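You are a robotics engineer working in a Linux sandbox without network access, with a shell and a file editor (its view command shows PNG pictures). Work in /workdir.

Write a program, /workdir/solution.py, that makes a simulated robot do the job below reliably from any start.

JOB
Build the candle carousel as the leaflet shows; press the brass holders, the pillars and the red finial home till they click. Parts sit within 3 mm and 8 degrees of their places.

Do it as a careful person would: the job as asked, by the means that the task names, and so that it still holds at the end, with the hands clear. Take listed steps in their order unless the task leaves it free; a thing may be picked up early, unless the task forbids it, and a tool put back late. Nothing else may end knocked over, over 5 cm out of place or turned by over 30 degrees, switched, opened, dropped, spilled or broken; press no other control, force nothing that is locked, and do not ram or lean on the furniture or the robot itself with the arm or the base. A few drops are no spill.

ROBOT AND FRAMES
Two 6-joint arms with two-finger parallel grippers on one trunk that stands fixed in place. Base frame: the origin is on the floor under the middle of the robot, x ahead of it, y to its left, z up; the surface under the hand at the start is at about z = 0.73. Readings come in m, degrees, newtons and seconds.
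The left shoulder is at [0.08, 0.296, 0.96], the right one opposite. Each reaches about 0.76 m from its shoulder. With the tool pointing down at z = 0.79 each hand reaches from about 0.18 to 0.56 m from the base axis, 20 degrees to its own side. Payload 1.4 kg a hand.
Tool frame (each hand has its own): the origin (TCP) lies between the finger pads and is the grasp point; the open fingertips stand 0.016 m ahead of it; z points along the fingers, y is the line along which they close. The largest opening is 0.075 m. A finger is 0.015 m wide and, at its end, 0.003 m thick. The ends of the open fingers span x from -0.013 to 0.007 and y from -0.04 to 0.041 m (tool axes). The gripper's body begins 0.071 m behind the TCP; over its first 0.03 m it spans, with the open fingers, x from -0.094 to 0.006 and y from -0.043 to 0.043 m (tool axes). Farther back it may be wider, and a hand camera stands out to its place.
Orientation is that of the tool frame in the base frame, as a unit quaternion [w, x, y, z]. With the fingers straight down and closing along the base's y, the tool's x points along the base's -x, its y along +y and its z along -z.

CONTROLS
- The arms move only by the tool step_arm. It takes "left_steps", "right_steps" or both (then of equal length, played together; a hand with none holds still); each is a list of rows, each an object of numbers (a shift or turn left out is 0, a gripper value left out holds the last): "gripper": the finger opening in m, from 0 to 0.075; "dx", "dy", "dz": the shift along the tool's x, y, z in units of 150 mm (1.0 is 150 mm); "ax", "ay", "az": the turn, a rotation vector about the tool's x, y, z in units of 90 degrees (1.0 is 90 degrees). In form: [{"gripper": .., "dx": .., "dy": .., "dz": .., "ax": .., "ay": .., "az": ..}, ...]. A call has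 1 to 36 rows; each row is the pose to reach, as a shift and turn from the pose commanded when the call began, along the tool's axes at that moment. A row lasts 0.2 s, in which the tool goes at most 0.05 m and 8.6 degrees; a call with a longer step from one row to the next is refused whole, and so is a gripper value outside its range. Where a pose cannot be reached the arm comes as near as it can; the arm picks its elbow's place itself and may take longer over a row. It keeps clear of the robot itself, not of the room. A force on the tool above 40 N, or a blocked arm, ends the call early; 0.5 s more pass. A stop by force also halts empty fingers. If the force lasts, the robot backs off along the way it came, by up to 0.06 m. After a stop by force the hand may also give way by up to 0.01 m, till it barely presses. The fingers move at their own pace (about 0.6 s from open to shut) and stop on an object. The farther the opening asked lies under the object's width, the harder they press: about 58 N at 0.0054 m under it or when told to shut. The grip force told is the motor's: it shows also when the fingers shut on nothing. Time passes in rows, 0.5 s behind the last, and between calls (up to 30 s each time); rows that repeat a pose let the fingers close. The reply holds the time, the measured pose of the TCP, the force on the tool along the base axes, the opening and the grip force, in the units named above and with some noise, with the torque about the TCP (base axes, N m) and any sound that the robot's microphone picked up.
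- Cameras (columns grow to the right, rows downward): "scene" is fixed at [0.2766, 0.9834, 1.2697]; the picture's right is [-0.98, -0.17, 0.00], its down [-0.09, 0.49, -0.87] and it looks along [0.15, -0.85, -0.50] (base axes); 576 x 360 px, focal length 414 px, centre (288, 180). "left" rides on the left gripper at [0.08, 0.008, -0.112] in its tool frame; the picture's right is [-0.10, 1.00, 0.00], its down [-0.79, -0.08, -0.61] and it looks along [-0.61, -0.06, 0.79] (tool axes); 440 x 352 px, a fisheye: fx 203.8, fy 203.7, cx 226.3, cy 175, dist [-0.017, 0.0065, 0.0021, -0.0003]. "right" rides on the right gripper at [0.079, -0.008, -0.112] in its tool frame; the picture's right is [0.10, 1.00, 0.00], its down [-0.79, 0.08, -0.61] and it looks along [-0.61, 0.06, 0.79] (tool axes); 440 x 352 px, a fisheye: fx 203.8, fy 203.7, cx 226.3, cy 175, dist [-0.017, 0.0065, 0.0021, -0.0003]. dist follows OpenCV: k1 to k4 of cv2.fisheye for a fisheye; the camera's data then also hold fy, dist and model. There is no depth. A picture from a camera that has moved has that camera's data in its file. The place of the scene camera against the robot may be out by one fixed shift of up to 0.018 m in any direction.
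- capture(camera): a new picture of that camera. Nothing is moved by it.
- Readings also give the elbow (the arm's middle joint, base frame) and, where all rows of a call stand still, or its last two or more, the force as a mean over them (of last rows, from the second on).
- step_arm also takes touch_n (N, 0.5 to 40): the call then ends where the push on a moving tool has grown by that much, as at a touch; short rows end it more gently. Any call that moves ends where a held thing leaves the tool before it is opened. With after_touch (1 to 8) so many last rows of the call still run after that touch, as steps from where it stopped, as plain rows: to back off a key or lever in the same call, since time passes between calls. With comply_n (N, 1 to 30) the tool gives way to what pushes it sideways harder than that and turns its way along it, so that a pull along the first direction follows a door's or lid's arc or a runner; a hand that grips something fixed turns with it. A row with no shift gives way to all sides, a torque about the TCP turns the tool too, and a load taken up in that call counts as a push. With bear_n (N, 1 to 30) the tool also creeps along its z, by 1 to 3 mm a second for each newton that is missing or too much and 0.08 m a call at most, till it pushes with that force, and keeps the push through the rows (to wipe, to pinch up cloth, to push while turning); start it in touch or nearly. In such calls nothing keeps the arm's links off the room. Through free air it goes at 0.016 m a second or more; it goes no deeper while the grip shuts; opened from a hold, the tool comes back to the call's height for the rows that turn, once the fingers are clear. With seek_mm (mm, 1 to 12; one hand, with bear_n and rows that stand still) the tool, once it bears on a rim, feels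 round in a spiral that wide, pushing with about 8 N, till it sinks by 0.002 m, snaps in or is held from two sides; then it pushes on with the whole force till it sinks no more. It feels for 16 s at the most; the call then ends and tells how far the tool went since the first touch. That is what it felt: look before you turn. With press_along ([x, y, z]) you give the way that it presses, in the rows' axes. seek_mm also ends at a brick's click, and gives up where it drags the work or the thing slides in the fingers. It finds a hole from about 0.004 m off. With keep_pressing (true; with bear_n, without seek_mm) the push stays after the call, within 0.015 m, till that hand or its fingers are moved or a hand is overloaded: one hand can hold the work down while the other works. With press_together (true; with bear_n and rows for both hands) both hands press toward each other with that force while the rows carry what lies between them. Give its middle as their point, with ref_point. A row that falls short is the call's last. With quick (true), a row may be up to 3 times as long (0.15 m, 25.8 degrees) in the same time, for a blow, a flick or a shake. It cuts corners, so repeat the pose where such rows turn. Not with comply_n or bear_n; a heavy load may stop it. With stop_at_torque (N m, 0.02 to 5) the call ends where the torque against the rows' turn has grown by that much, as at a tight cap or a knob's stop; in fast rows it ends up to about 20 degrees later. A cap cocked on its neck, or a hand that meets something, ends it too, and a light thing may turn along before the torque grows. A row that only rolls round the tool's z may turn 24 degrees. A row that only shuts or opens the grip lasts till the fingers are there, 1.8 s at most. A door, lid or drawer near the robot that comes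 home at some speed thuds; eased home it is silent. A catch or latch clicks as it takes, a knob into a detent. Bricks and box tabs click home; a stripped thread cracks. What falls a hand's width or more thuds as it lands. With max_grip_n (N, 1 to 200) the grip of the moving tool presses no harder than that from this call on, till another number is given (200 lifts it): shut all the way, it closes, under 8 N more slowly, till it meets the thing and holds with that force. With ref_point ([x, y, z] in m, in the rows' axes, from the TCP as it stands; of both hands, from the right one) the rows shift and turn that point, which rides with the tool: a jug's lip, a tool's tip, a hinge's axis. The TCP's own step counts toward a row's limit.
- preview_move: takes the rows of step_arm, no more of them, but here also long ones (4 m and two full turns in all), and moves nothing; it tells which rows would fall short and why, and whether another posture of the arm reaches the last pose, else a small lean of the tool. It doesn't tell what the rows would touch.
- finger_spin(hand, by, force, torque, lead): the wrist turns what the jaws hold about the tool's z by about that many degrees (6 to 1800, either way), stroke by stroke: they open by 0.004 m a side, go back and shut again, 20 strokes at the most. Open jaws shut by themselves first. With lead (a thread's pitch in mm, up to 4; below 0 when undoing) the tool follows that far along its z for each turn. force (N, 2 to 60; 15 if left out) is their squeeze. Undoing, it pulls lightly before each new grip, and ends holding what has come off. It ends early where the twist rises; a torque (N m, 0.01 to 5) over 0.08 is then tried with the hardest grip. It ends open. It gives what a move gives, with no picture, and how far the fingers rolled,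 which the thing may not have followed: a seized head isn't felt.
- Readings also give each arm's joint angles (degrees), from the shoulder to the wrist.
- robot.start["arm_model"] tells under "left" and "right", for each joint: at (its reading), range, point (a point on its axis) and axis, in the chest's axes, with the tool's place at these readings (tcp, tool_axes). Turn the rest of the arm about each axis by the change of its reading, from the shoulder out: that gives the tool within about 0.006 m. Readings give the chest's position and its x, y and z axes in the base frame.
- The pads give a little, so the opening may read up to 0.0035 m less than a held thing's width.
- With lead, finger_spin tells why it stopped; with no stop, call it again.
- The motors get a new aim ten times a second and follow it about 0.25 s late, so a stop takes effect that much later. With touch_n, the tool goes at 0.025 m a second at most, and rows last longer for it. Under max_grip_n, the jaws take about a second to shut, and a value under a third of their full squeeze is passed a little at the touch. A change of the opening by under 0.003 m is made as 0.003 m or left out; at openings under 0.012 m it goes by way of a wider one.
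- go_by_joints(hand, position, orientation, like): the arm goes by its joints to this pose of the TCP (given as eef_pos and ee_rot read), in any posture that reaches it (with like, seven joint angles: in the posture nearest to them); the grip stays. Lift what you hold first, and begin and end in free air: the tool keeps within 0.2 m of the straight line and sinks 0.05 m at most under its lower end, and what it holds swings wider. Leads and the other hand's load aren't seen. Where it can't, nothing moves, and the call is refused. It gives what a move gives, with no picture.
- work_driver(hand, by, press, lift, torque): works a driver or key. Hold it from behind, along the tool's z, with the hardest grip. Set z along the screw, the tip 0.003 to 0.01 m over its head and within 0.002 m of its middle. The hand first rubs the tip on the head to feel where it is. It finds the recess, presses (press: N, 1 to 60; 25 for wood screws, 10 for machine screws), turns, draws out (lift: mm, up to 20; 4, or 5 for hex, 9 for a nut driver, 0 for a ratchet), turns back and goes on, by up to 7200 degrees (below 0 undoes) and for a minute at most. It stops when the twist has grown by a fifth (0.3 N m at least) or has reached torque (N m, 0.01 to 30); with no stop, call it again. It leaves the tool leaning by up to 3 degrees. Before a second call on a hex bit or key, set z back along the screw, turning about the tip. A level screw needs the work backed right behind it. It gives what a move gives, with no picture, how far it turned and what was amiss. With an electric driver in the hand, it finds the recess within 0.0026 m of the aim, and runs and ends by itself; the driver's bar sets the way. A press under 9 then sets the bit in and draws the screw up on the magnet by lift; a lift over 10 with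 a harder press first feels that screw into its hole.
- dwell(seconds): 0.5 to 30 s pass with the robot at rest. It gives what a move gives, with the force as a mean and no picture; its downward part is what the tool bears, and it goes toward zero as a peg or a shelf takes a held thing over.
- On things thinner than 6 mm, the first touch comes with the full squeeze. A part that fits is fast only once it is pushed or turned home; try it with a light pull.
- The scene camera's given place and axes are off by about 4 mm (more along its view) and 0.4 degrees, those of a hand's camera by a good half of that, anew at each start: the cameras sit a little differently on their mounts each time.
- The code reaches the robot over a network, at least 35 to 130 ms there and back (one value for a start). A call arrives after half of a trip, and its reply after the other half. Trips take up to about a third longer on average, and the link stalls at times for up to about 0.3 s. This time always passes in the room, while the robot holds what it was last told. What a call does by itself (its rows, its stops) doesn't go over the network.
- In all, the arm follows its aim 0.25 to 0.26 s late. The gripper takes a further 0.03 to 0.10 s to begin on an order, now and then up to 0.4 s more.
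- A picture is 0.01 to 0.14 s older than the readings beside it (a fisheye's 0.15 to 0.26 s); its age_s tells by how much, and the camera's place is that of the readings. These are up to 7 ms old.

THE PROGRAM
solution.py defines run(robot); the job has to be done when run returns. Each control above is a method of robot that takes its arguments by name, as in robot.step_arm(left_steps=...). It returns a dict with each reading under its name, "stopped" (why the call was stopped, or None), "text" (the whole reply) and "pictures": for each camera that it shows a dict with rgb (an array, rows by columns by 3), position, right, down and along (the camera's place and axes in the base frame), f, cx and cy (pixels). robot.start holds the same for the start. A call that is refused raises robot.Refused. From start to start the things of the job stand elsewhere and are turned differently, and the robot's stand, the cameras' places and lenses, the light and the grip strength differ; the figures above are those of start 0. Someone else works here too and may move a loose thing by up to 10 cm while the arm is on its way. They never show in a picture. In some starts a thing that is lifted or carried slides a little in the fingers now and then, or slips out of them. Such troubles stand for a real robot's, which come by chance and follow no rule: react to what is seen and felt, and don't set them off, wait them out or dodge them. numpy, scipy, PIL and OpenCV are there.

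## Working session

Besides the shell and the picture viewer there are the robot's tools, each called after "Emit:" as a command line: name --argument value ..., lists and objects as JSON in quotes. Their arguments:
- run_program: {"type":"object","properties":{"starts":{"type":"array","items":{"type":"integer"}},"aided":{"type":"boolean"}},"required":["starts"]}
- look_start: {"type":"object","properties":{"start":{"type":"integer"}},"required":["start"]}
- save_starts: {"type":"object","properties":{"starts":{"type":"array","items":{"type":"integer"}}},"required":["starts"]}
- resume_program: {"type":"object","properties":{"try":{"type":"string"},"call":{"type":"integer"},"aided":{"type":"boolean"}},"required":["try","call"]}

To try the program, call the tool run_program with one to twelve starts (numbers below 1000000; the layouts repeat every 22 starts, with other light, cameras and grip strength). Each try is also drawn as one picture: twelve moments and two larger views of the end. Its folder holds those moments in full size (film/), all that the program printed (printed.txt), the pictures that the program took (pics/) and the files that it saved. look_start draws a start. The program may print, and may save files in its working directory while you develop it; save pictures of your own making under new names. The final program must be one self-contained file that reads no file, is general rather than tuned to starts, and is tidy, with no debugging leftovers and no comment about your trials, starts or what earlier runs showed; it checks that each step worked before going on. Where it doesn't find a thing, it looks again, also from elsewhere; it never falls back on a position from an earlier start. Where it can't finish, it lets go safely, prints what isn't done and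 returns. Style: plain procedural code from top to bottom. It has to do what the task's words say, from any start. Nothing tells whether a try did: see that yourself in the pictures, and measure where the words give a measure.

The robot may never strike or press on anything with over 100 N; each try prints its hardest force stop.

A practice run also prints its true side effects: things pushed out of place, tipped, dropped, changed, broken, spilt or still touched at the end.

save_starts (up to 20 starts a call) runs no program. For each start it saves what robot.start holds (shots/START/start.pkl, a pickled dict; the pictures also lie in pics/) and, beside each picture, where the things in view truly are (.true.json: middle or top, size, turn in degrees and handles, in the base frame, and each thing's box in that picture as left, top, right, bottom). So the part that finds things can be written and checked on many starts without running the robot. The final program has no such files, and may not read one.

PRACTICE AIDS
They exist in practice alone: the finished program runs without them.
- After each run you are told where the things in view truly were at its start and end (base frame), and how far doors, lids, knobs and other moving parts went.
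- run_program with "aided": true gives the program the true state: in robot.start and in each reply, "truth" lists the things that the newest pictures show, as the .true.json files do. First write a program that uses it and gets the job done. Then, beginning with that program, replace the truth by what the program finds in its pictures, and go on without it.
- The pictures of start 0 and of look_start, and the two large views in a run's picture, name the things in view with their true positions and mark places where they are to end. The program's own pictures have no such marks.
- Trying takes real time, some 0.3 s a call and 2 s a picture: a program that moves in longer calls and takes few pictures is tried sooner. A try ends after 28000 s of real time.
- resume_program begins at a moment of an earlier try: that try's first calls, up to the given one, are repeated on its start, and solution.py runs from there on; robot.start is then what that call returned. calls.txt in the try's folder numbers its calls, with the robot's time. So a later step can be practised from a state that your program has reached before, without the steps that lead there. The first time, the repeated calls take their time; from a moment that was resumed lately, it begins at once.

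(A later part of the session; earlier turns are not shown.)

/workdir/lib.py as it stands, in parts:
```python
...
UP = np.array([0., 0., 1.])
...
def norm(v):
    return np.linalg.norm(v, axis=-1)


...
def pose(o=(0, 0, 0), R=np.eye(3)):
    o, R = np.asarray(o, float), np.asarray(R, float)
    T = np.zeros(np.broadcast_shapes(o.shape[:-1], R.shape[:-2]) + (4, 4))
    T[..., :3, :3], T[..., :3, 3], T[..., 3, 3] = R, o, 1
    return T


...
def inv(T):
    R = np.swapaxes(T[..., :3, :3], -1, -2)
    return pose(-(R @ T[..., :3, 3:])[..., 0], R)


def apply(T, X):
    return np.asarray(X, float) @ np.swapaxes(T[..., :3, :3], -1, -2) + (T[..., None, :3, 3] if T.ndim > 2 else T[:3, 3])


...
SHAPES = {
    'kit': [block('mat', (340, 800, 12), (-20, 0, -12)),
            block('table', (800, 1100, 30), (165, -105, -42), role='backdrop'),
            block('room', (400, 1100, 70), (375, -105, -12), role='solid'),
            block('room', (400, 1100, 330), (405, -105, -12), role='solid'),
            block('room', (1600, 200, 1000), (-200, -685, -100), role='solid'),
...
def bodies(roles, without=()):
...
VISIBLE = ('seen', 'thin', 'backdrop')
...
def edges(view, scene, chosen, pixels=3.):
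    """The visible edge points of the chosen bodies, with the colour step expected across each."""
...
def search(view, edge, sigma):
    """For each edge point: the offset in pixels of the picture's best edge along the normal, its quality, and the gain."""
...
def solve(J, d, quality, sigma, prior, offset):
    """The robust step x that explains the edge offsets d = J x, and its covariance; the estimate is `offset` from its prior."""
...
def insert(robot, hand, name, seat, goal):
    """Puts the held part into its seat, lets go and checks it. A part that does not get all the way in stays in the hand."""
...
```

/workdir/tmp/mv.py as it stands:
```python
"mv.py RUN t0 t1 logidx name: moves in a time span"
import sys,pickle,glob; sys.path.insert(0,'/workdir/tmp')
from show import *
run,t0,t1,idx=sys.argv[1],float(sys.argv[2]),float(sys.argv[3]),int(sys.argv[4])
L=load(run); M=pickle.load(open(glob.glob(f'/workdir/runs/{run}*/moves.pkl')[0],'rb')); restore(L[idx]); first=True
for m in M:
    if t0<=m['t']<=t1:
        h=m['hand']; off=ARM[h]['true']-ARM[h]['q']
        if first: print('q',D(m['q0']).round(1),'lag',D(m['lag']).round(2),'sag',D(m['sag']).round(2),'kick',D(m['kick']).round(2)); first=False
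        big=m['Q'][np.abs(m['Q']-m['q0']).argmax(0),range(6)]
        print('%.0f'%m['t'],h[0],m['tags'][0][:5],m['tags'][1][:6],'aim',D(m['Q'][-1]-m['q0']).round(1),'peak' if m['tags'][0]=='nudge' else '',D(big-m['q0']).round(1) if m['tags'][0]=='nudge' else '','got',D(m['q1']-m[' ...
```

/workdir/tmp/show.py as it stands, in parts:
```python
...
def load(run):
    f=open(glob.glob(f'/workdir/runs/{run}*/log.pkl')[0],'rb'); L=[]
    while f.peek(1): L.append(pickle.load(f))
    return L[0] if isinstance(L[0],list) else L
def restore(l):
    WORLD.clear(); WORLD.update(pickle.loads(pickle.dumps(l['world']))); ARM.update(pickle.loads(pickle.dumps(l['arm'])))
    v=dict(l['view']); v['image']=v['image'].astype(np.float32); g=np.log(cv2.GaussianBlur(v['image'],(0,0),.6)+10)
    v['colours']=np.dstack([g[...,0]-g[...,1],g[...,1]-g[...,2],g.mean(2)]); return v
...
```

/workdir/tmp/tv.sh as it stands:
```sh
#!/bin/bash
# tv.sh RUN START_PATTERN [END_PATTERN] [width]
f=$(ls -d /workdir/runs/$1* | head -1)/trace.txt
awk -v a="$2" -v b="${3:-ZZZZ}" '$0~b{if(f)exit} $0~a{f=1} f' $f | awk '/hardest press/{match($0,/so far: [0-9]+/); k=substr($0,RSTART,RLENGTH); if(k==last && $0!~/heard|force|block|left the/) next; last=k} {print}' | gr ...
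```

Emit:
run_program --starts '[66,69,70,71,74,75,77,78,81,82,85,87]'

```text
start 66: the program ran to its end; ended at 2339 s after 1351 calls; force stops 0; side effects: none; picture: runs/030_start66/film.png
truly, at the start (base frame, m): carousel base middle [0.475, 0.17, 0.757], turned -90.0 degrees; small candle middle [0.33, 0.0, 0.774], turned -90.0 degrees; small candle middle [0.33, -0.06, 0.774], turned -90.0 degrees; small candle middle [0.33, -0.12, 0.774], turned -90.0 degrees; small candle middle [0.33, -0.18, 0.774], turned -90.0 degrees; white turntable middle [0.518, -0.279, 0.812], turned 79.0 degrees; wooden fir middle [0.299, -0.228, 0.772], turned -99.0 degrees; wooden fir middle [0.299, 0.035, 0.772], turned -96.0 degrees; wooden fir middle [0.454, -0.022, 0.772], turned -139.0 degrees; red crossbar middle [0.593, -0.07, 0.759], turned -90.0 degrees; fan wheel middle [0.519, 0.483, 0.757], turned 85.0 degrees; turned pillar middle [0.5, 0.005, 0.815], turned -90.0 degrees; turned pillar middle [0.5, -0.06, 0.815], turned -90.0 degrees; brass candle holder middle [0.291, 0.3, 0.756], turned 52.0 degrees; brass candle holder middle [0.273, 0.51, 0.743], turned -113.0 degrees; brass candle holder middle [0.287, 0.247, 0.756], turned -108.0 degrees
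truly, at the end (base frame, m): carousel base middle [0.474, 0.171, 0.757], turned -90.0 degrees; small candle middle [0.536, 0.232, 0.799], turned -132.0 degrees; small candle middle [0.535, 0.11, 0.799], turned -50.0 degrees; small candle middle [0.414, 0.233, 0.799], turned 60.0 degrees; small candle middle [0.413, 0.111, 0.799], turned -97.0 degrees; white turntable middle [0.474, 0.171, 0.841], turned -89.0 degrees; wooden fir middle [0.444, 0.171, 0.804], turned 41.0 degrees; wooden fir middle [0.49, 0.199, 0.804], turned -49.0 degrees; wooden fir middle [0.49, 0.144, 0.804], turned -1.0 degrees; red crossbar middle [0.475, 0.171, 0.883], turned 90.0 degrees; fan wheel middle [0.474, 0.171, 0.909], turned 43.0 degrees; turned pillar middle [0.475, 0.237, 0.821], turned -88.0 degrees; turned pillar middle [0.474, 0.105, 0.821], turned -91.0 degrees; brass candle holder middle [0.535, 0.11, 0.768], turned 123.0 degrees; brass candle holder middle [0.414, 0.233, 0.768], turned 147.0 degrees; brass candle holder middle [0.536, 0.232, 0.768], turned 6.0 degrees
seated 17 of 17; robot time 2339 cpu 342 wall 3558

start 69: the program ran to its end; ended at 2245 s after 1220 calls; force stops 0; side effects: none; picture: runs/030_start69/film.png
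truly, at the start (base frame, m): carousel base middle [0.575, 0.12, 0.757], turned -90.0 degrees; small candle middle [0.43, -0.05, 0.774], turned -90.0 degrees; small candle middle [0.43, -0.11, 0.774], turned -90.0 degrees; small candle middle [0.43, -0.17, 0.774], turned -90.0 degrees; small candle middle [0.43, -0.23, 0.774], turned -90.0 degrees; white turntable middle [0.6, -0.21, 0.837], turned -90.0 degrees; wooden fir middle [0.473, -0.043, 0.772], turned -76.0 degrees; wooden fir middle [0.428, 0.149, 0.772], turned 166.0 degrees; wooden fir middle [0.39, -0.114, 0.772], turned 106.0 degrees; red crossbar middle [0.693, -0.12, 0.759], turned -90.0 degrees; fan wheel middle [0.61, 0.39, 0.757], turned -90.0 degrees; turned pillar middle [0.6, -0.045, 0.815], turned -90.0 degrees; turned pillar middle [0.6, -0.11, 0.815], turned -90.0 degrees; brass candle holder middle [0.481, 0.549, 0.744], turned 49.0 degrees; brass candle holder middle [0.404, 0.212, 0.756], turned 123.0 degrees; brass candle holder middle [0.392, 0.264, 0.756], turned 165.0 degrees
truly, at the end (base frame, m): carousel base middle [0.575, 0.12, 0.757], turned -90.0 degrees; small candle middle [0.637, 0.06, 0.799], turned -9.0 degrees; small candle middle [0.635, 0.181, 0.799], turned -70.0 degrees; small candle middle [0.514, 0.181, 0.8], turned 20.0 degrees; small candle middle [0.514, 0.059, 0.799], turned -135.0 degrees; white turntable middle [0.575, 0.12, 0.841], turned 143.0 degrees; wooden fir middle [0.544, 0.124, 0.804], turned -6.0 degrees; wooden fir middle [0.587, 0.092, 0.804], turned -62.0 degrees; red crossbar middle [0.576, 0.121, 0.883], turned -90.0 degrees; fan wheel middle [0.575, 0.121, 0.909], turned -103.0 degrees; turned pillar middle [0.575, 0.186, 0.821],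 turned -100.0 degrees; turned pillar middle [0.576, 0.054, 0.821], turned -102.0 degrees; brass candle holder middle [0.514, 0.181, 0.769], turned -120.0 degrees; brass candle holder middle [0.637, 0.059, 0.768], turned 173.0 degrees; brass candle holder middle [0.636, 0.181, 0.768], turned 94.0 degrees; brass candle holder middle [0.514, 0.059, 0.768], turned -11.0 degrees
seated 17 of 17; robot time 2245 cpu 316 wall 3442

start 70: the program ran to its end; ended at 2325 s after 1296 calls; force stops 0; side effects: none; picture: runs/030_start70/film.png
truly, at the start (base frame, m): carousel base middle [0.425, 0.17, 0.757], turned -90.0 degrees; small candle middle [0.28, 0.0, 0.774], turned -90.0 degrees; small candle middle [0.28, -0.06, 0.774], turned -90.0 degrees; small candle middle [0.28, -0.12, 0.774], turned -90.0 degrees; small candle middle [0.28, -0.18, 0.774], turned -90.0 degrees; white turntable middle [0.475, -0.289, 0.812], turned 79.0 degrees; wooden fir middle [0.243, 0.118, 0.772], turned -27.0 degrees; wooden fir middle [0.328, -0.109, 0.772], turned 75.0 degrees; wooden fir middle [0.348, 0.06, 0.754], turned 177.0 degrees; red crossbar middle [0.543, -0.07, 0.759], turned -90.0 degrees; fan wheel middle [0.472, 0.424, 0.757], turned -179.0 degrees; turned pillar middle [0.45, 0.005, 0.815], turned -90.0 degrees; turned pillar middle [0.45, -0.06, 0.815], turned -90.0 degrees; brass candle holder middle [0.223, 0.383, 0.743], turned -143.0 degrees; brass candle holder middle [0.34, 0.606, 0.744], turned 158.0 degrees; brass candle holder middle [0.249, 0.543, 0.756], turned 130.0 degrees
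truly, at the end (base frame, m): carousel base middle [0.425, 0.17, 0.757], turned -90.0 degrees; small candle middle [0.486, 0.231, 0.798], turned -51.0 degrees; small candle middle [0.486, 0.11, 0.799], turned -132.0 degrees; small candle middle [0.364, 0.231, 0.798], turned -117.0 degrees; small candle middle [0.364, 0.109, 0.798], turned 77.0 degrees; white turntable middle [0.425, 0.171, 0.841], turned -92.0 degrees; wooden fir middle [0.44, 0.144, 0.804], turned -62.0 degrees; wooden fir middle [0.441, 0.196, 0.804], turned -138.0 degrees; wooden fir middle [0.394, 0.171, 0.804], turned -156.0 degrees; red crossbar middle [0.426, 0.17, 0.883], turned -90.0 degrees; fan wheel middle [0.425, 0.171, 0.909], turned 129.0 degrees; turned pillar middle [0.425, 0.236, 0.821], turned -100.0 degrees; turned pillar middle [0.425, 0.104, 0.821], turned -72.0 degrees; brass candle holder middle [0.364, 0.109, 0.767], turned -92.0 degrees; brass candle holder middle [0.364, 0.231, 0.767], turned 123.0 degrees; brass candle holder middle [0.486, 0.232, 0.767], turned -108.0 degrees
seated 17 of 17; robot time 2325 cpu 347 wall 3642

start 71: the program ran to its end; ended at 781 s after 457 calls; force stops 0; side effects: none; picture: runs/030_start71/film.png
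truly, at the start (base frame, m): carousel base middle [0.575, 0.02, 0.757], turned -90.0 degrees; small candle middle [0.43, -0.15, 0.774], turned -90.0 degrees; small candle middle [0.43, -0.21, 0.774], turned -90.0 degrees; small candle middle [0.43, -0.27, 0.774], turned -90.0 degrees; small candle middle [0.43, -0.33, 0.774], turned -90.0 degrees; white turntable middle [0.6, -0.31, 0.837], turned -90.0 degrees; wooden fir middle [0.555, -0.193, 0.755], turned -90.0 degrees; wooden fir middle [0.423, -0.038, 0.772], turned -32.0 degrees; wooden fir middle [0.386, -0.293, 0.772], turned 151.0 degrees; red crossbar middle [0.693, -0.22, 0.759], turned -90.0 degrees; fan wheel middle [0.604, 0.345, 0.757], turned -174.0 degrees; turned pillar middle [0.6, -0.145, 0.815], turned -90.0 degrees; turned pillar middle [0.6, -0.21, 0.815], turned -90.0 degrees; brass candle holder middle [0.406, 0.231, 0.756], turned 107.0 degrees; brass candle holder middle [0.468, 0.256, 0.755], turned 72.0 degrees; brass candle holder middle [0.395, 0.303, 0.756], turned 2.0 degrees
truly, at the end (base frame, m): carousel base middle [0.575, 0.019, 0.757], turned -90.0 degrees; small candle middle [0.43, -0.15, 0.774], turned -90.0 degrees; small candle middle [0.43, -0.21, 0.774], turned -90.0 degrees; small candle middle [0.43, -0.27, 0.774], turned -90.0 degrees; small candle middle [0.43, -0.33, 0.774], turned -90.0 degrees; white turntable middle [0.6, -0.31, 0.837], turned -90.0 degrees; wooden fir middle [0.555, -0.193, 0.754], turned -95.0 degrees; wooden fir middle [0.423, -0.038, 0.772], turned -32.0 degrees; wooden fir middle [0.386, -0.293, 0.772], turned 151.0 degrees; red crossbar middle [0.693, -0.22, 0.759], turned -90.0 degrees; fan wheel middle [0.604, 0.345, 0.757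], turned -174.0 degrees; turned pillar middle [0.575, -0.047, 0.821], turned -79.0 degrees; turned pillar middle [0.6, -0.21, 0.815], turned -91.0 degrees; brass candle holder middle [0.514, -0.042, 0.768], turned 81.0 degrees; brass candle holder middle [0.513, 0.08, 0.768], turned 9.0 degrees; brass candle holder middle [0.635, 0.081, 0.769], turned 39.0 degrees
Not done: the pillar step, and any after it that are still open.
seated 5 of 17; robot time 781 cpu 87 wall 1240

start 74: the program ran to its end; ended at 1627 s after 902 calls; force stops 0; side effects: none; picture: runs/030_start74/film.png
truly, at the start (base frame, m): carousel base middle [0.575, 0.07, 0.757], turned -90.0 degrees; small candle middle [0.43, -0.1, 0.774], turned -90.0 degrees; small candle middle [0.43, -0.16, 0.774], turned -90.0 degrees; small candle middle [0.43, -0.22, 0.774], turned -90.0 degrees; small candle middle [0.43, -0.28, 0.774], turned -90.0 degrees; white turntable middle [0.6, -0.26, 0.837], turned -90.0 degrees; wooden fir middle [0.47, -0.247, 0.772], turned 75.0 degrees; wooden fir middle [0.476, -0.086, 0.772], turned -75.0 degrees; wooden fir middle [0.406, -0.038, 0.772], turned -53.0 degrees; red crossbar middle [0.693, -0.17, 0.759], turned -90.0 degrees; fan wheel middle [0.598, 0.397, 0.757], turned 3.0 degrees; turned pillar middle [0.6, -0.095, 0.815], turned -90.0 degrees; turned pillar middle [0.6, -0.16, 0.815], turned -90.0 degrees; brass candle holder middle [0.411, 0.404, 0.755], turned -1.0 degrees; brass candle holder middle [0.52, 0.233, 0.756], turned 129.0 degrees; brass candle holder middle [0.573, 0.265, 0.756], turned -2.0 degrees
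truly, at the end (base frame, m): carousel base middle [0.573, 0.071, 0.757], turned -91.0 degrees; small candle middle [0.635, 0.131, 0.799], turned -142.0 degrees; small candle middle [0.633, 0.008, 0.799], turned 9.0 degrees; small candle middle [0.512, 0.132, 0.799], turned -122.0 degrees; small candle middle [0.511, 0.01, 0.799], turned -153.0 degrees; white turntable middle [0.574, 0.072, 0.841], turned 31.0 degrees; wooden fir middle [0.543, 0.071, 0.805], turned 121.0 degrees; wooden fir middle [0.588, 0.098, 0.804], turned 150.0 degrees; wooden fir middle [0.589, 0.044, 0.804], turned 137.0 degrees; red crossbar middle [0.574, 0.071, 0.883], turned -91.0 degrees; fan wheel middle [0.576, 0.072, 0.909], turned -28.0 degrees; turned pillar middle [0.574, 0.137, 0.821], turned -19.0 degrees; turned pillar middle [0.572, 0.005, 0.821], turned -72.0 degrees; brass candle holder middle [0.511, 0.01, 0.768], turned 63.0 degrees; brass candle holder middle [0.633, 0.009, 0.768], turned 77.0 degrees; brass candle holder middle [0.635, 0.131, 0.768], turned -44.0 degrees
seated 17 of 17; robot time 1626 cpu 205 wall 2508

start 75: the program ran to its end; ended at 2132 s after 1186 calls; force stops 0; side effects: none; picture: runs/030_start75/film.png
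truly, at the start (base frame, m): carousel base middle [0.475, 0.17, 0.757], turned -90.0 degrees; small candle middle [0.33, 0.0, 0.774], turned -90.0 degrees; small candle middle [0.33, -0.06, 0.774], turned -90.0 degrees; small candle middle [0.33, -0.12, 0.774], turned -90.0 degrees; small candle middle [0.33, -0.18, 0.774], turned -90.0 degrees; white turntable middle [0.571, -0.229, 0.835], turned 164.0 degrees; wooden fir middle [0.294, -0.129, 0.772], turned -95.0 degrees; wooden fir middle [0.413, -0.197, 0.772], turned 98.0 degrees; wooden fir middle [0.338, 0.084, 0.772], turned -178.0 degrees; red crossbar middle [0.593, -0.07, 0.759], turned -90.0 degrees; fan wheel middle [0.51, 0.44, 0.757], turned -90.0 degrees; turned pillar middle [0.5, 0.005, 0.815], turned -90.0 degrees; turned pillar middle [0.5, -0.06, 0.815], turned -90.0 degrees; brass candle holder middle [0.371, 0.511, 0.756], turned 114.0 degrees; brass candle holder middle [0.257, 0.186, 0.744], turned 75.0 degrees; brass candle holder middle [0.289, 0.357, 0.756], turned -29.0 degrees
truly, at the end (base frame, m): carousel base middle [0.475, 0.17, 0.757], turned -90.0 degrees; small candle middle [0.535, 0.108, 0.799], turned -53.0 degrees; small candle middle [0.536, 0.23, 0.798], turned -53.0 degrees; small candle middle [0.411, 0.109, 0.8], turned -111.0 degrees; small candle middle [0.414, 0.231, 0.799], turned -178.0 degrees; white turntable middle [0.475, 0.17, 0.841], turned 28.0 degrees; wooden fir middle [0.489, 0.142, 0.804], turned 97.0 degrees; wooden fir middle [0.444, 0.171, 0.805], turned -169.0 degrees; wooden fir middle [0.491, 0.196, 0.804], turned -132.0 degrees; red crossbar middle [0.475, 0.17, 0.883], turned -90.0 degrees; fan wheel middle [0.475, 0.17, 0.909],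 turned -39.0 degrees; turned pillar middle [0.474, 0.104, 0.821], turned -107.0 degrees; turned pillar middle [0.475, 0.236, 0.821], turned -20.0 degrees; brass candle holder middle [0.412, 0.109, 0.769], turned 179.0 degrees; brass candle holder middle [0.414, 0.231, 0.768], turned -64.0 degrees; brass candle holder middle [0.536, 0.23, 0.767], turned -150.0 degrees
seated 17 of 17; robot time 2132 cpu 299 wall 3334

start 77: the program ran to its end; ended at 2010 s after 1115 calls; force stops 0; side effects: none; picture: runs/030_start77/film.png
truly, at the start (base frame, m): carousel base middle [0.425, 0.17, 0.757], turned -90.0 degrees; small candle middle [0.28, 0.0, 0.774], turned -90.0 degrees; small candle middle [0.28, -0.06, 0.774], turned -90.0 degrees; small candle middle [0.28, -0.12, 0.774], turned -90.0 degrees; small candle middle [0.28, -0.18, 0.774], turned -90.0 degrees; white turntable middle [0.509, -0.238, 0.823], turned 176.0 degrees; wooden fir middle [0.279, 0.269, 0.772], turned 96.0 degrees; wooden fir middle [0.241, 0.106, 0.772], turned 92.0 degrees; wooden fir middle [0.382, -0.059, 0.772], turned 155.0 degrees; red crossbar middle [0.543, -0.07, 0.759], turned -90.0 degrees; fan wheel middle [0.46, 0.44, 0.757], turned -90.0 degrees; turned pillar middle [0.45, 0.005, 0.815], turned -90.0 degrees; turned pillar middle [0.45, -0.06, 0.815], turned -90.0 degrees; brass candle holder middle [0.326, 0.523, 0.756], turned -42.0 degrees; brass candle holder middle [0.265, 0.582, 0.743], turned 1.0 degrees; brass candle holder middle [0.241, 0.518, 0.756], turned 58.0 degrees
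truly, at the end (base frame, m): carousel base middle [0.424, 0.171, 0.757], turned -90.0 degrees; small candle middle [0.485, 0.11, 0.799], turned -48.0 degrees; small candle middle [0.485, 0.232, 0.799], turned -40.0 degrees; small candle middle [0.363, 0.11, 0.799], turned 142.0 degrees; small candle middle [0.362, 0.231, 0.799], turned -40.0 degrees; white turntable middle [0.425, 0.171, 0.841], turned 26.0 degrees; wooden fir middle [0.438, 0.143, 0.804], turned 145.0 degrees; wooden fir middle [0.441, 0.197, 0.804], turned 154.0 degrees; wooden fir middle [0.394, 0.173, 0.805], turned -44.0 degrees; red crossbar middle [0.425, 0.171, 0.883], turned -90.0 degrees; fan wheel middle [0.425, 0.171, 0.909], turned -142.0 degrees; turned pillar middle [0.424, 0.105, 0.821], turned -110.0 degrees; turned pillar middle [0.424, 0.237, 0.821], turned -81.0 degrees; brass candle holder middle [0.485, 0.232, 0.768], turned -150.0 degrees; brass candle holder middle [0.363, 0.232, 0.768], turned -162.0 degrees; brass candle holder middle [0.485, 0.11, 0.768], turned 169.0 degrees
seated 17 of 17; robot time 2010 cpu 286 wall 3257

start 78: the program ran to its end; ended at 1654 s after 915 calls; force stops 0; side effects: none; picture: runs/030_start78/film.png
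truly, at the start (base frame, m): carousel base middle [0.525, 0.17, 0.757], turned -90.0 degrees; small candle middle [0.38, 0.0, 0.774], turned -90.0 degrees; small candle middle [0.38, -0.06, 0.774], turned -90.0 degrees; small candle middle [0.38, -0.12, 0.774], turned -90.0 degrees; small candle middle [0.38, -0.18, 0.774], turned -90.0 degrees; white turntable middle [0.554, -0.286, 0.812], turned 123.0 degrees; wooden fir middle [0.384, 0.119, 0.772], turned 9.0 degrees; wooden fir middle [0.54, -0.109, 0.772], turned -4.0 degrees; wooden fir middle [0.458, -0.15, 0.772], turned 3.0 degrees; red crossbar middle [0.643, -0.07, 0.759], turned -90.0 degrees; fan wheel middle [0.56, 0.44, 0.757], turned -90.0 degrees; turned pillar middle [0.55, 0.005, 0.815], turned -90.0 degrees; turned pillar middle [0.55, -0.06, 0.815], turned -90.0 degrees; brass candle holder middle [0.453, 0.568, 0.756], turned 108.0 degrees; brass candle holder middle [0.323, 0.503, 0.743], turned -85.0 degrees; brass candle holder middle [0.418, 0.404, 0.755], turned 56.0 degrees
truly, at the end (base frame, m): carousel base middle [0.521, 0.174, 0.757], turned -94.0 degrees; small candle middle [0.586, 0.231, 0.798], turned -54.0 degrees; small candle middle [0.578, 0.109, 0.799], turned -65.0 degrees; small candle middle [0.464, 0.239, 0.799], turned -116.0 degrees; small candle middle [0.456, 0.117, 0.799], turned -114.0 degrees; white turntable middle [0.521, 0.174, 0.841], turned -86.0 degrees; wooden fir middle [0.539, 0.149, 0.804], turned -60.0 degrees; wooden fir middle [0.49, 0.172, 0.804], turned 70.0 degrees; wooden fir middle [0.535, 0.203, 0.804], turned -22.0 degrees; red crossbar middle [0.522, 0.173, 0.883], turned -94.0 degrees; fan wheel middle [0.521, 0.174, 0.909],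 turned -133.0 degrees; turned pillar middle [0.526, 0.24, 0.821], turned -74.0 degrees; turned pillar middle [0.517, 0.108, 0.821], turned -103.0 degrees; brass candle holder middle [0.586, 0.231, 0.767], turned 65.0 degrees; brass candle holder middle [0.464, 0.239, 0.768], turned -55.0 degrees; brass candle holder middle [0.456, 0.117, 0.768], turned -56.0 degrees
seated 17 of 17; robot time 1654 cpu 208 wall 2606

start 81: the program ran to its end; ended at 1712 s after 925 calls; force stops 0; side effects: none; picture: runs/030_start81/film.png
truly, at the start (base frame, m): carousel base middle [0.525, 0.12, 0.757], turned -90.0 degrees; small candle middle [0.38, -0.05, 0.774], turned -90.0 degrees; small candle middle [0.38, -0.11, 0.774], turned -90.0 degrees; small candle middle [0.38, -0.17, 0.774], turned -90.0 degrees; small candle middle [0.38, -0.23, 0.774], turned -90.0 degrees; white turntable middle [0.565, -0.288, 0.823], turned 77.0 degrees; wooden fir middle [0.5, -0.112, 0.772], turned -14.0 degrees; wooden fir middle [0.347, -0.016, 0.772], turned -175.0 degrees; wooden fir middle [0.513, -0.068, 0.772], turned -76.0 degrees; red crossbar middle [0.643, -0.12, 0.759], turned -90.0 degrees; fan wheel middle [0.555, 0.432, 0.757], turned 111.0 degrees; turned pillar middle [0.55, -0.045, 0.815], turned -90.0 degrees; turned pillar middle [0.55, -0.11, 0.815], turned -90.0 degrees; brass candle holder middle [0.36, 0.235, 0.756], turned 173.0 degrees; brass candle holder middle [0.341, 0.519, 0.756], turned 52.0 degrees; brass candle holder middle [0.323, 0.299, 0.743], turned 138.0 degrees
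truly, at the end (base frame, m): carousel base middle [0.525, 0.12, 0.757], turned -90.0 degrees; small candle middle [0.586, 0.181, 0.799], turned -50.0 degrees; small candle middle [0.463, 0.059, 0.799], turned -123.0 degrees; small candle middle [0.464, 0.181, 0.799], turned 31.0 degrees; small candle middle [0.585, 0.058, 0.799], turned -90.0 degrees; white turntable middle [0.525, 0.12, 0.841], turned -93.0 degrees; wooden fir middle [0.494, 0.121, 0.804], turned 46.0 degrees; wooden fir middle [0.539, 0.093, 0.804], turned 24.0 degrees; wooden fir middle [0.542, 0.146, 0.804], turned -153.0 degrees; red crossbar middle [0.525, 0.12, 0.883], turned -90.0 degrees; fan wheel middle [0.525, 0.12, 0.909], turned 77.0 degrees; turned pillar middle [0.525, 0.186, 0.821], turned -38.0 degrees; turned pillar middle [0.524, 0.054, 0.821], turned -70.0 degrees; brass candle holder middle [0.586, 0.18, 0.768], turned 91.0 degrees; brass candle holder middle [0.585, 0.058, 0.768], turned 55.0 degrees; brass candle holder middle [0.463, 0.059, 0.768], turned -172.0 degrees
seated 17 of 17; robot time 1712 cpu 228 wall 2615

start 82: the program ran to its end; ended at 2765 s after 1554 calls; force stops 0; side effects: none; picture: runs/030_start82/film.png
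truly, at the start (base frame, m): carousel base middle [0.475, 0.17, 0.757], turned -90.0 degrees; small candle middle [0.33, 0.0, 0.774], turned -90.0 degrees; small candle middle [0.33, -0.06, 0.774], turned -90.0 degrees; small candle middle [0.33, -0.12, 0.774], turned -90.0 degrees; small candle middle [0.33, -0.18, 0.774], turned -90.0 degrees; white turntable middle [0.5, -0.16, 0.837], turned -90.0 degrees; wooden fir middle [0.293, -0.066, 0.772], turned -79.0 degrees; wooden fir middle [0.431, -0.059, 0.772], turned 127.0 degrees; wooden fir middle [0.286, -0.179, 0.772], turned -66.0 degrees; red crossbar middle [0.593, -0.07, 0.759], turned -90.0 degrees; fan wheel middle [0.51, 0.44, 0.757], turned -90.0 degrees; turned pillar middle [0.5, 0.005, 0.815], turned -90.0 degrees; turned pillar middle [0.5, -0.06, 0.815], turned -90.0 degrees; brass candle holder middle [0.408, 0.595, 0.744], turned 50.0 degrees; brass candle holder middle [0.272, 0.372, 0.743], turned -138.0 degrees; brass candle holder middle [0.337, 0.561, 0.756], turned 140.0 degrees
truly, at the end (base frame, m): carousel base middle [0.556, 0.238, 0.757], turned -47.0 degrees; small candle middle [0.642, 0.235, 0.798], turned 21.0 degrees; small candle middle [0.559, 0.324, 0.798], turned -10.0 degrees; small candle middle [0.554, 0.152, 0.799], turned -88.0 degrees; small candle middle [0.47, 0.241, 0.799], turned -72.0 degrees; white turntable middle [0.561, 0.24, 0.841], turned 58.0 degrees; wooden fir middle [0.559, 0.27, 0.804], turned -143.0 degrees; wooden fir middle [0.584, 0.222, 0.803], turned 77.0 degrees; wooden fir middle [0.549, 0.177, 0.774], turned 90.0 degrees; red crossbar middle [0.468, -0.103, 0.762], turned 176.0 degrees; fan wheel middle [0.511, 0.439, 0.757], turned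 -90.0 degrees; turned pillar middle [0.511, 0.287, 0.821], turned -41.0 degrees; turned pillar middle [0.601, 0.19, 0.821], turned -34.0 degrees; brass candle holder middle [0.553, 0.152, 0.768], turned -108.0 degrees; brass candle holder middle [0.47, 0.241, 0.768], turned -13.0 degrees; brass candle holder middle [0.642, 0.235, 0.767], turned 57.0 degrees
Not done: the crossbar step, and any after it that are still open.
seated 14 of 17; robot time 2765 cpu 528 wall 5862

start 85: the program ran to its end; ended at 2040 s after 1097 calls; force stops 0; side effects: none; picture: runs/030_start85/film.png
truly, at the start (base frame, m): carousel base middle [0.575, 0.02, 0.757], turned -90.0 degrees; small candle middle [0.43, -0.15, 0.774], turned -90.0 degrees; small candle middle [0.43, -0.21, 0.774], turned -90.0 degrees; small candle middle [0.43, -0.27, 0.774], turned -90.0 degrees; small candle middle [0.43, -0.33, 0.774], turned -90.0 degrees; white turntable middle [0.668, -0.385, 0.823], turned -84.0 degrees; wooden fir middle [0.413, 0.012, 0.772], turned -118.0 degrees; wooden fir middle [0.389, -0.063, 0.772], turned -71.0 degrees; wooden fir middle [0.477, -0.179, 0.772], turned 58.0 degrees; red crossbar middle [0.693, -0.22, 0.759], turned -90.0 degrees; fan wheel middle [0.61, 0.29, 0.757], turned -90.0 degrees; turned pillar middle [0.6, -0.145, 0.815], turned -90.0 degrees; turned pillar middle [0.6, -0.21, 0.815], turned -90.0 degrees; brass candle holder middle [0.36, 0.346, 0.744], turned -99.0 degrees; brass candle holder middle [0.409, 0.294, 0.755], turned 167.0 degrees; brass candle holder middle [0.353, 0.19, 0.744], turned -101.0 degrees
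truly, at the end (base frame, m): carousel base middle [0.574, 0.02, 0.757], turned -90.0 degrees; small candle middle [0.635, 0.081, 0.799], turned -120.0 degrees; small candle middle [0.635, -0.041, 0.799], turned 21.0 degrees; small candle middle [0.514, -0.041, 0.799], turned -80.0 degrees; small candle middle [0.513, 0.081, 0.798], turned 11.0 degrees; white turntable middle [0.575, 0.02, 0.841], turned 35.0 degrees; wooden fir middle [0.588, 0.048, 0.804], turned 136.0 degrees; wooden fir middle [0.592, -0.005, 0.804], turned 137.0 degrees; wooden fir middle [0.544, 0.017, 0.804], turned 30.0 degrees; red crossbar middle [0.575, 0.021, 0.883], turned 90.0 degrees; fan wheel middle [0.576, 0.02, 0.909], turned -115.0 degrees; turned pillar middle [0.575, -0.046, 0.821], turned -104.0 degrees; turned pillar middle [0.574, 0.086, 0.821], turned -100.0 degrees; brass candle holder middle [0.513, 0.081, 0.767], turned -17.0 degrees; brass candle holder middle [0.635, -0.041, 0.768], turned 22.0 degrees; brass candle holder middle [0.514, -0.041, 0.768], turned 51.0 degrees
seated 17 of 17; robot time 2040 cpu 265 wall 3008

start 87: the program ran to its end; ended at 1738 s after 890 calls; force stops 0; side effects: none; picture: runs/030_start87/film.png
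truly, at the start (base frame, m): carousel base middle [0.475, 0.07, 0.757], turned -90.0 degrees; small candle middle [0.33, -0.1, 0.774], turned -90.0 degrees; small candle middle [0.33, -0.16, 0.774], turned -90.0 degrees; small candle middle [0.33, -0.22, 0.774], turned -90.0 degrees; small candle middle [0.33, -0.28, 0.774], turned -90.0 degrees; white turntable middle [0.538, -0.378, 0.812], turned -75.0 degrees; wooden fir middle [0.299, -0.326, 0.772], turned -161.0 degrees; wooden fir middle [0.322, 0.033, 0.772], turned 141.0 degrees; wooden fir middle [0.29, -0.019, 0.772], turned -18.0 degrees; red crossbar middle [0.593, -0.17, 0.759], turned -90.0 degrees; fan wheel middle [0.51, 0.34, 0.757], turned -90.0 degrees; turned pillar middle [0.5, -0.095, 0.815], turned -90.0 degrees; turned pillar middle [0.5, -0.16, 0.815], turned -90.0 degrees; brass candle holder middle [0.371, 0.408, 0.755], turned -52.0 degrees; brass candle holder middle [0.368, 0.33, 0.755], turned 67.0 degrees; brass candle holder middle [0.421, 0.501, 0.744], turned 3.0 degrees
truly, at the end (base frame, m): 
Not done: the crossbar step, and any after it that are still open.
seated 14 of 17; robot time 1738 cpu 301 wall 2592
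```

```bash
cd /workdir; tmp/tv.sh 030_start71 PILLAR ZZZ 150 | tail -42
```

```text
 465/61 examine pillar 1 3 lead 0.00 t90:0.02+0.34 t90:0.03+0.33 t0:0.02+0.26
 465/61 examine pillar 1 3 lead 0.01 t90:0.03+0.36 t90:0.03+0.35 t0:0.05+0.19
 465/61 examine pillar 1 3 lead 0.02 t90:0.02+0.36 t0:0.04+0.27 t90:0.07+0.00
 498/65 examine pillar 1 3 lead 0.01 t90:0.03+0.37 t90:0.03+0.37 t0:0.03+0.27
 498/65 examine pillar 1 3 lead 0.03 t0:0.03+0.34 t90:0.08+0.17 t90:0.21+-0.17
 498/65 examine pillar 1 3 lead 0.02 t91:0.11+0.18 t90:0.08+0.20 t1:0.12+0.06
 498/65 PILLAR pillar 0 [ 0 -66 9] cost 0.7
 498/65 plan pillar 0 [ 25. -165. 3.] t0 h0 cost 0.7 right lean 28/0 at [ 0. 0. 62.]
 508/66 examine pillar 0 1 lead 0.96 t0:0.85+0.22
 514/67 at pillar 0 share 0.86 cover 0.19 [-0.1 -0. -0.4 -0.3 0.6 -0. ] miss [-3.02 -1.09 -0.17]
 523/68 examine pillar 0 1 lead 0.99 t1:0.87+0.26 t2:0.84+0.22 t0:0.81+0.21 t8:0.70+0.22
 523/68 held pillar 0 opening 16.3 share 0.84 moved [-1.8 0.7 1.2 -0.3 -0.2 0.3] lean 29/-0 at [ 0. -0. 65.]
 523/68 carry pillar 0 cost 0.7 to seat
 534/70 examine pillar 0 2 lead 0.85 t1:0.71+0.28 t2:0.68+0.29 t2:0.67+0.29 t0:0.56+0.28
 534/70 measure 0.66 off [-6.3 0.3 38.6] tilt [0.5 0.5] F [ 0. -0. 1.] TT 
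 539/72 measure 0.70 off [ 0. -1.3 15.2] tilt [0.2 0.4] F [0. 0. 1.] TT 
 544/72 aimed [-0.3 -0.1] from 5.8
 549/72 pushed 4 N reads [-1.2 -1. 1. ] F [ 0. -1. 5.]
 550/74 measure 0.74 off [ 0.2 -0.3 1.7] tilt [ 0.5 -0. ] F [-2. 0. -1.] TT 
 560/74 pushed 9 N reads [-1.5 -1. -4.3] F [-5. -4. 12.]
 564/74 !! right None ['heard: snap'] F [-5. -2.5 19. ]
 564/74 pushed 15 N reads [-3.8 -1.9 -7.7] F [-5. -2. 19.]
 570/76 SEATED? pillar 0 click True share 0.85 off [ 0.6 0.3 -0.1] tilt [0.7 0.3]
 602/80 examine pillar 1 1 lead 0.12 t0:0.21+0.13 t90:0.16+-0.01 t90:0.11+-0.13
 602/80 examine pillar 1 1 lead 0.08 t0:0.19+0.17 t90:0.16+0.06 t90:0.06+0.01
 634/84 examine pillar 1 2 lead 0.02 t91:0.22+0.10 t0:0.17+0.16 t89:0.12+0.07
 634/84 examine pillar 1 2 lead 0.04 t1:0.07+0.22 t90:0.17+-0.05 t91:0.11+0.07
 634/84 examine pillar 1 3 lead 0.01 t90:0.02+0.17 t90:0.02+0.15 t0:0.02+0.06
 634/84 examine pillar 1 3 lead 0.05 t89:0.04+0.25 t0:0.03+0.16 t90:0.08+-0.09
 671/88 examine pillar 1 3 lead 0.03 t90:0.25+0.10 t0:0.18+0.18 t90:0.16+0.06
 671/88 examine pillar 1 3 lead 0.02 t0:0.18+0.13 t90:0.17+0.11 t91:0.13+0.17
 671/88 examine pillar 1 3 lead 0.06 t90:0.25+0.07 t1:0.16+0.12 t90:0.15+-0.02
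 704/92 examine pillar 1 2 lead 0.10 t1:0.18+0.15 t90:0.12+0.06 t92:0.20+-0.12
 704/92 examine pillar 1 2 lead 0.04 t1:0.19+0.18 t90:0.21+0.05 t90:0.12+0.20
 735/96 examine pillar 1 3 lead 0.09 t1:0.16+0.11 t90:0.10+0.05 t91:0.12+-0.06
 735/96 examine pillar 1 3 lead 0.02 t91:0.18+0.15 t1:0.15+0.16 t91:0.10+0.20
 735/96 examine pillar 1 3 lead 0.03 t90:0.21+0.18 t91:0.15+0.23 t1:0.15+0.18
 735/96 examine pillar 1 3 lead 0.01 t87:0.06+0.16 t0:0.04+0.18 t91:0.08+-0.06
 771/100 examine pillar 1 3 lead 0.02 t90:0.07+0.35 t1:0.17+0.12 t90:0.11+-0.05
 771/100 examine pillar 1 3 lead 0.04 t91:0.19+0.14 t91:0.11+0.20 t1:0.16+0.08
 771/100 examine pillar 1 3 lead 0.02 t1:0.16+0.12 t90:0.07+0.25 t90:0.12+-0.11
 771/100 examine pillar 1 3 lead 0.00 t91:0.20+0.17 t90:0.11+0.34 t1:0.16+0.19
```

```bash
cd /workdir && tmp/tv.sh 030_start87 CROSSBAR ZZZ 150 | head -60
```

```text
1379/181 CROSSBAR crossbar [ 0 0 135] cost 4.1
1379/181 plan crossbar [ 118. -240. 12.] t0 h0 cost 4.1 right lean 32/-12 at [-1. -2. 8.]
1422/182 examine crossbar 1 lead 1.02 t0:0.72+0.61
1429/183 at crossbar share 0.33 cover -0.42 [ 0. -0.1 0.1 -0. -0.7 -0. ] miss [ 0.9 -4.95 -9.76]
1436/183 MISSED crossbar 0.0
1438/183 LOST crossbar [ 118. -240. 13.] t1 h-179
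1449/185 examine crossbar 2 lead 0.89 t0:0.73+0.31
1449/185 CROSSBAR crossbar [ 0 0 135] cost inf
1449/185 no plan crossbar [ 171. -228. -12.] t0 h-22
1463/186 LOST crossbar [ 171. -228. -12.] t0 h-22
1474/188 examine crossbar 2 lead 0.83 t0:0.75+0.17
1474/188 CROSSBAR crossbar [ 0 0 135] cost inf
1474/188 no plan crossbar [ 171. -228. -13.] t0 h-7
1488/189 LOST crossbar [ 171. -228. -13.] t0 h-7
1497/191 examine crossbar 2 lead 0.93 t0:0.75+0.36
1497/191 CROSSBAR crossbar [ 0 0 135] cost inf
1497/191 no plan crossbar [ 171. -228. -13.] t0 h-30
1512/192 examine crossbar 1 lead 0.55 t1:0.55+0.01
1512/192 LOST crossbar [ 171. -228. -13.] t0 h-30
1523/194 examine crossbar 2 lead 0.86 t0:0.75+0.21
1523/194 CROSSBAR crossbar [ 0 0 135] cost inf
1523/194 no plan crossbar [ 171. -228. -12.] t0 h-24
1538/195 LOST crossbar [ 171. -228. -12.] t0 h-24
1552/197 examine crossbar 2 lead 0.92 t0:0.75+0.34
1552/197 CROSSBAR crossbar [ 0 0 135] cost inf
1552/197 no plan crossbar [ 171. -228. -12.] t0 h-51
1566/198 LOST crossbar [ 171. -228. -12.] t0 h-51
1578/200 examine crossbar 2 lead 0.90 t0:0.74+0.31
1578/200 CROSSBAR crossbar [ 0 0 135] cost inf
1578/200 no plan crossbar [ 171. -229. -13.] t0 h-40
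1594/201 LOST crossbar [ 171. -229. -13.] t0 h-40
1610/203 examine crossbar 2 lead 1.00 t0:0.76+0.47
1610/203 CROSSBAR crossbar [ 0 0 135] cost inf
1610/203 no plan crossbar [ 171. -229. -13.] t0 h-18
1624/204 examine crossbar 3 lead 0.90 t0:0.78+0.24 t0:0.78+0.24
1624/204 CROSSBAR crossbar [ 0 0 135] cost inf
1624/204 no plan crossbar [ 169. -229. -10.] t0 h43
1639/205 LOST crossbar [ 169. -229. -10.] t0 h43
1649/207 examine crossbar 2 lead 0.85 t0:0.73+0.24
1649/207 CROSSBAR crossbar [ 0 0 135] cost inf
1649/207 no plan crossbar [ 171. -229. -12.] t0 h-40
1663/208 examine crossbar 1 lead 0.55 t0:0.55+-0.00
1663/208 LOST crossbar [ 171. -229. -12.] t0 h-40
1674/210 examine crossbar 2 lead 0.90 t0:0.75+0.30
1674/210 CROSSBAR crossbar [ 0 0 135] cost inf
1674/210 no plan crossbar [ 171. -229. -13.] t0 h-26
1688/211 examine crossbar 3 lead 0.88 t0:0.77+0.23 t1:0.76+0.23
1688/211 CROSSBAR crossbar [ 0 0 135] cost inf
1688/211 no plan crossbar [ 170. -229. -10.] t0 h74
1704/212 LOST crossbar [ 170. -229. -10.] t0 h74
1714/214 examine crossbar 2 lead 0.89 t0:0.73+0.31
1714/214 CROSSBAR crossbar [ 0 0 135] cost inf
1714/214 no plan crossbar [ 172. -228. -13.] t0 h-16
1729/215 examine crossbar 3 lead 0.87 t0:0.77+0.20 t0:0.77+0.16
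```

```bash
cd /workdir && tmp/tv.sh 030_start71 PILLAR ZZZ 150 | head -8; python tmp/show.py 030_start87 2 0 1.3 181 182 183 185 && cp tmp/a.png tmp/b.png; python tmp/mv.py 030_start87 1379 1440 181 2>&1 | tail -12 | cut -c1-220
```

```text
 411/54 PILLAR pillar 1 [ 0 -66 9] cost 0.7
 411/54 plan pillar 1 [ 25. -230. 3.] t0 h0 cost 0.7 right lean 28/0 at [-0. 0. 62.]
 425/55 examine pillar 1 1 lead 0.85 t0:0.77+0.15
 425/55 LOST pillar 1 [ 25. -230. 3.] t0 h0
 433/57 examine pillar 1 1 lead 0.01 t90:0.01+0.47 t90:0.01+0.46 t0:0.01+0.47
 433/57 examine pillar 1 2 lead 0.01 t90:0.02+0.41 t90:0.02+0.39 t0:0.03+0.23
 433/57 examine pillar 1 2 lead 0.01 t90:0.02+0.40 t0:0.04+0.33 t91:0.07+0.03
 433/57 examine pillar 1 2 lead 0.83 t0:0.76+0.14
Traceback (most recent call last):
  File "/workdir/tmp/mv.py", line 9, in <module>
    if first: print('q',D(m['q0']).round(1),'lag',D(m['lag']).round(2),'sag',D(m['sag']).round(2),'kick',D(m['kick']).round(2)); first=False
                                                                                                           ~^^^^^^^^
KeyError: 'kick'
```

View /workdir/tmp/b.png

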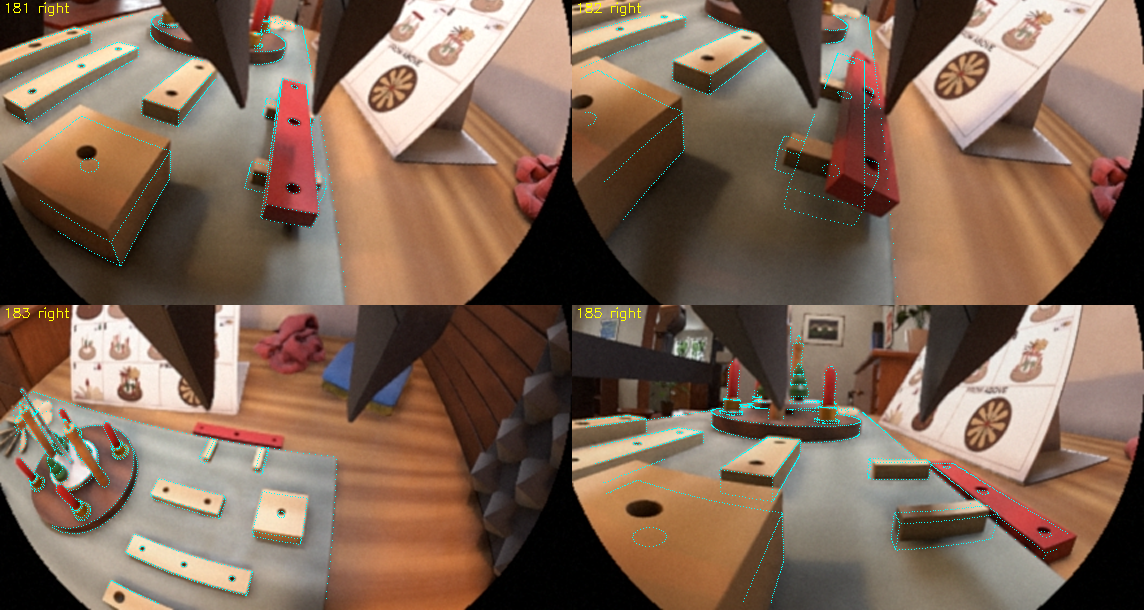

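```bash
cd /workdir/tmp && sed -i "s/,'kick',D(m\['kick'\]).round(2)//" mv.py && cat > k1.py <<'EOF'
import sys,gc; sys.path.insert(0,'/workdir/tmp')
from show import *
NOW['quiet']=True
K=SHAPES['kit']; ids=[0]+list(range(6,13))
for r in sys.argv[1:]:
    L=load(r); sel=[l for l in L if l['world'].get('turntable',{}).get('seated') and l['view']['fit']>.45][::3]; del L; gc.collect()
    saved=[dict(b) for b in K]; P={i:np.zeros(5) for i in ids}
    for sigma in (5,4,3,2,1.5):
        A={i:[] for i in ids}
        for l in sel:
            v=restore(l); scene=bodies(VISIBLE); own=[k for k,b in enumerate(scene) if b['names'][0]=='kit']; vis=[i for i,b in enumerate(K) if b['role'] in VISIBLE]
            for k,i in zip(own,vis):
                if i not in ids or norm(scene[k]['T'][:3,3]-v['T'][:3,3])>.33 and i: continue
                e=edges(v,scene,[k]); 
                if not len(e['X']): continue
                d,q,g=search(v,e,sigma); Y=apply(inv(scene[k]['T']),e['X']); g=g@scene[k]['T'][:3,:3]; s=K[i]['size']; hole=(e['kind']==2)
                A[i].append(np.column_stack([g[:,0],g[:,1],g[:,2]*Y[:,2]/s[2],g[:,0]*Y[:,0]/s[0]*~hole,g[:,1]*Y[:,1]/s[1]*~hole,d,q]))
        for i in ids:
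            if A[i]:
                M=np.vstack(A[i]); x,_=solve(M[:,:5],M[:,5],M[:,6],sigma,np.eye(5)/.01**2,np.zeros(5)); P[i]+=x; b=K[i]; s=b['size']+x[[3,4,2]]
                H=np.array(b['holes']); H[:,2]=s[2]; b.update(size=s,T=pose([x[0],x[1],0])@b['T'],middle=UP*s[2]/2,holes=H)
    print(r,len(sel)); 
    for i in ids: print('  ',(saved[i]['T'][:2,3]*1000),saved[i]['size']*1000,'dx dy dh dsx dsy',(P[i]*1000).round(1))
    for b,s in zip(K,saved): b.update(s)
EOF
(OMP_NUM_THREADS=1 python k1.py 030_start87 030_start74 > o1.txt 2>&1 & OMP_NUM_THREADS=1 python k1.py 030_start78 030_start70 > o2.txt 2>&1; wait); cat o1.txt o2.txt
```

```text
030_start87 40
   [-20.   0.] [340. 800.  12.] dx dy dh dsx dsy [ 0.1  8.1 -0.6 -0.7 13.8]
   [-135.  260.] [ 30. 220.  12.] dx dy dh dsx dsy [ 0.1 -0.1 -0.2  0.4  0.7]
   [ -70. -230.] [ 30. 160.  12.] dx dy dh dsx dsy [-0.1 -0.   0.   0.3  0.6]
   [-145. -260.] [ 30. 220.  15.] dx dy dh dsx dsy [-0.1 -0.1  0.5  0.1  0.2]
   [  25.  -197.5] [ 30. 105.  14.] dx dy dh dsx dsy [-0.   0.1  0.  -0.   0.1]
   [  25. -330.] [60. 60. 20.] dx dy dh dsx dsy [-0.  -0.1  8.3 -0.1 -0.3]
   [ 118. -195.] [44.  10.  12.5] dx dy dh dsx dsy [ 0.1 -5.2  0.1 -4.3  1.7]
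   [ 118. -285.] [44.  10.  12.5] dx dy dh dsx dsy [ -0.4  -0.5   0.4  -3.2 -10. ]
030_start74 44
   [-20.   0.] [340. 800.  12.] dx dy dh dsx dsy [ 0.6  0.9 -0.6 -0.7 -0.1]
   [-135.  260.] [ 30. 220.  12.] dx dy dh dsx dsy [-0.3  0.1  0.4 -0.4  0.2]
   [ -70. -230.] [ 30. 160.  12.] dx dy dh dsx dsy [-0.   0.1 -0.1  0.4  0.4]
   [-145. -260.] [ 30. 220.  15.] dx dy dh dsx dsy [-0.   0.   0.4  0.1 -0. ]
   [  25.  -197.5] [ 30. 105.  14.] dx dy dh dsx dsy [ 0.   0.2 -0.1  0.2 -0.2]
   [  25. -330.] [60. 60. 20.] dx dy dh dsx dsy [-0.  -0.3  8.  -0.  -0.1]
   [ 118. -195.] [44.  10.  12.5] dx dy dh dsx dsy [ 0.9 -4.8 -1.2 -3.4 -0.1]
   [ 118. -285.] [44.  10.  12.5] dx dy dh dsx dsy [  0.3   2.4 -12.5  -3.   -4.5]
030_start78 47
   [-20.   0.] [340. 800.  12.] dx dy dh dsx dsy [ 0.4  3.4 -0.7 -0.5  6.6]
   [-135.  260.] [ 30. 220.  12.] dx dy dh dsx dsy [-0.1  0.3 -0.2  0.2  0.2]
   [ -70. -230.] [ 30. 160.  12.] dx dy dh dsx dsy [-0.1  0.2  0.1  0.2  0.3]
   [-145. -260.] [ 30. 220.  15.] dx dy dh dsx dsy [-0.1  0.   0.8  0.   0.2]
   [  25.  -197.5] [ 30. 105.  14.] dx dy dh dsx dsy [ 0.1  0.2 -0.1 -0.  -0.3]
   [  25. -330.] [60. 60. 20.] dx dy dh dsx dsy [ 0.3 -0.2  7.8  0.3 -0. ]
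   [ 118. -195.] [44.  10.  12.5] dx dy dh dsx dsy [-0.1 -4.7 -0.9 -5.1  1.6]
   [ 118. -285.] [44.  10.  12.5] dx dy dh dsx dsy [ 1.5  4.7 -1.4 -3.5  1.9]
030_start70 64
   [-20.   0.] [340. 800.  12.] dx dy dh dsx dsy [ 0.7  0.2 -0.3 -1.7  0.2]
   [-135.  260.] [ 30. 220.  12.] dx dy dh dsx dsy [-0.2  0.2 -0.   0.5  0.4]
   [ -70. -230.] [ 30. 160.  12.] dx dy dh dsx dsy [-0.  -0.1  0.1  0.1  0.4]
   [-145. -260.] [ 30. 220.  15.] dx dy dh dsx dsy [-0.1  0.   0.5  0.1  0.3]
   [  25.  -197.5] [ 30. 105.  14.] dx dy dh dsx dsy [ 0.1  0.  -0.1  0.1 -0.3]
   [  25. -330.] [60. 60. 20.] dx dy dh dsx dsy [ 0.  -0.3  7.7  0.1 -0.2]
   [ 118. -195.] [44.  10.  12.5] dx dy dh dsx dsy [ 0.5 -5.1 -1.3 -4.1  0.3]
   [ 118. -285.] [44.  10.  12.5] dx dy dh dsx dsy [ 0.6 -0.4 -0.8 -4.4 -9.9]
```

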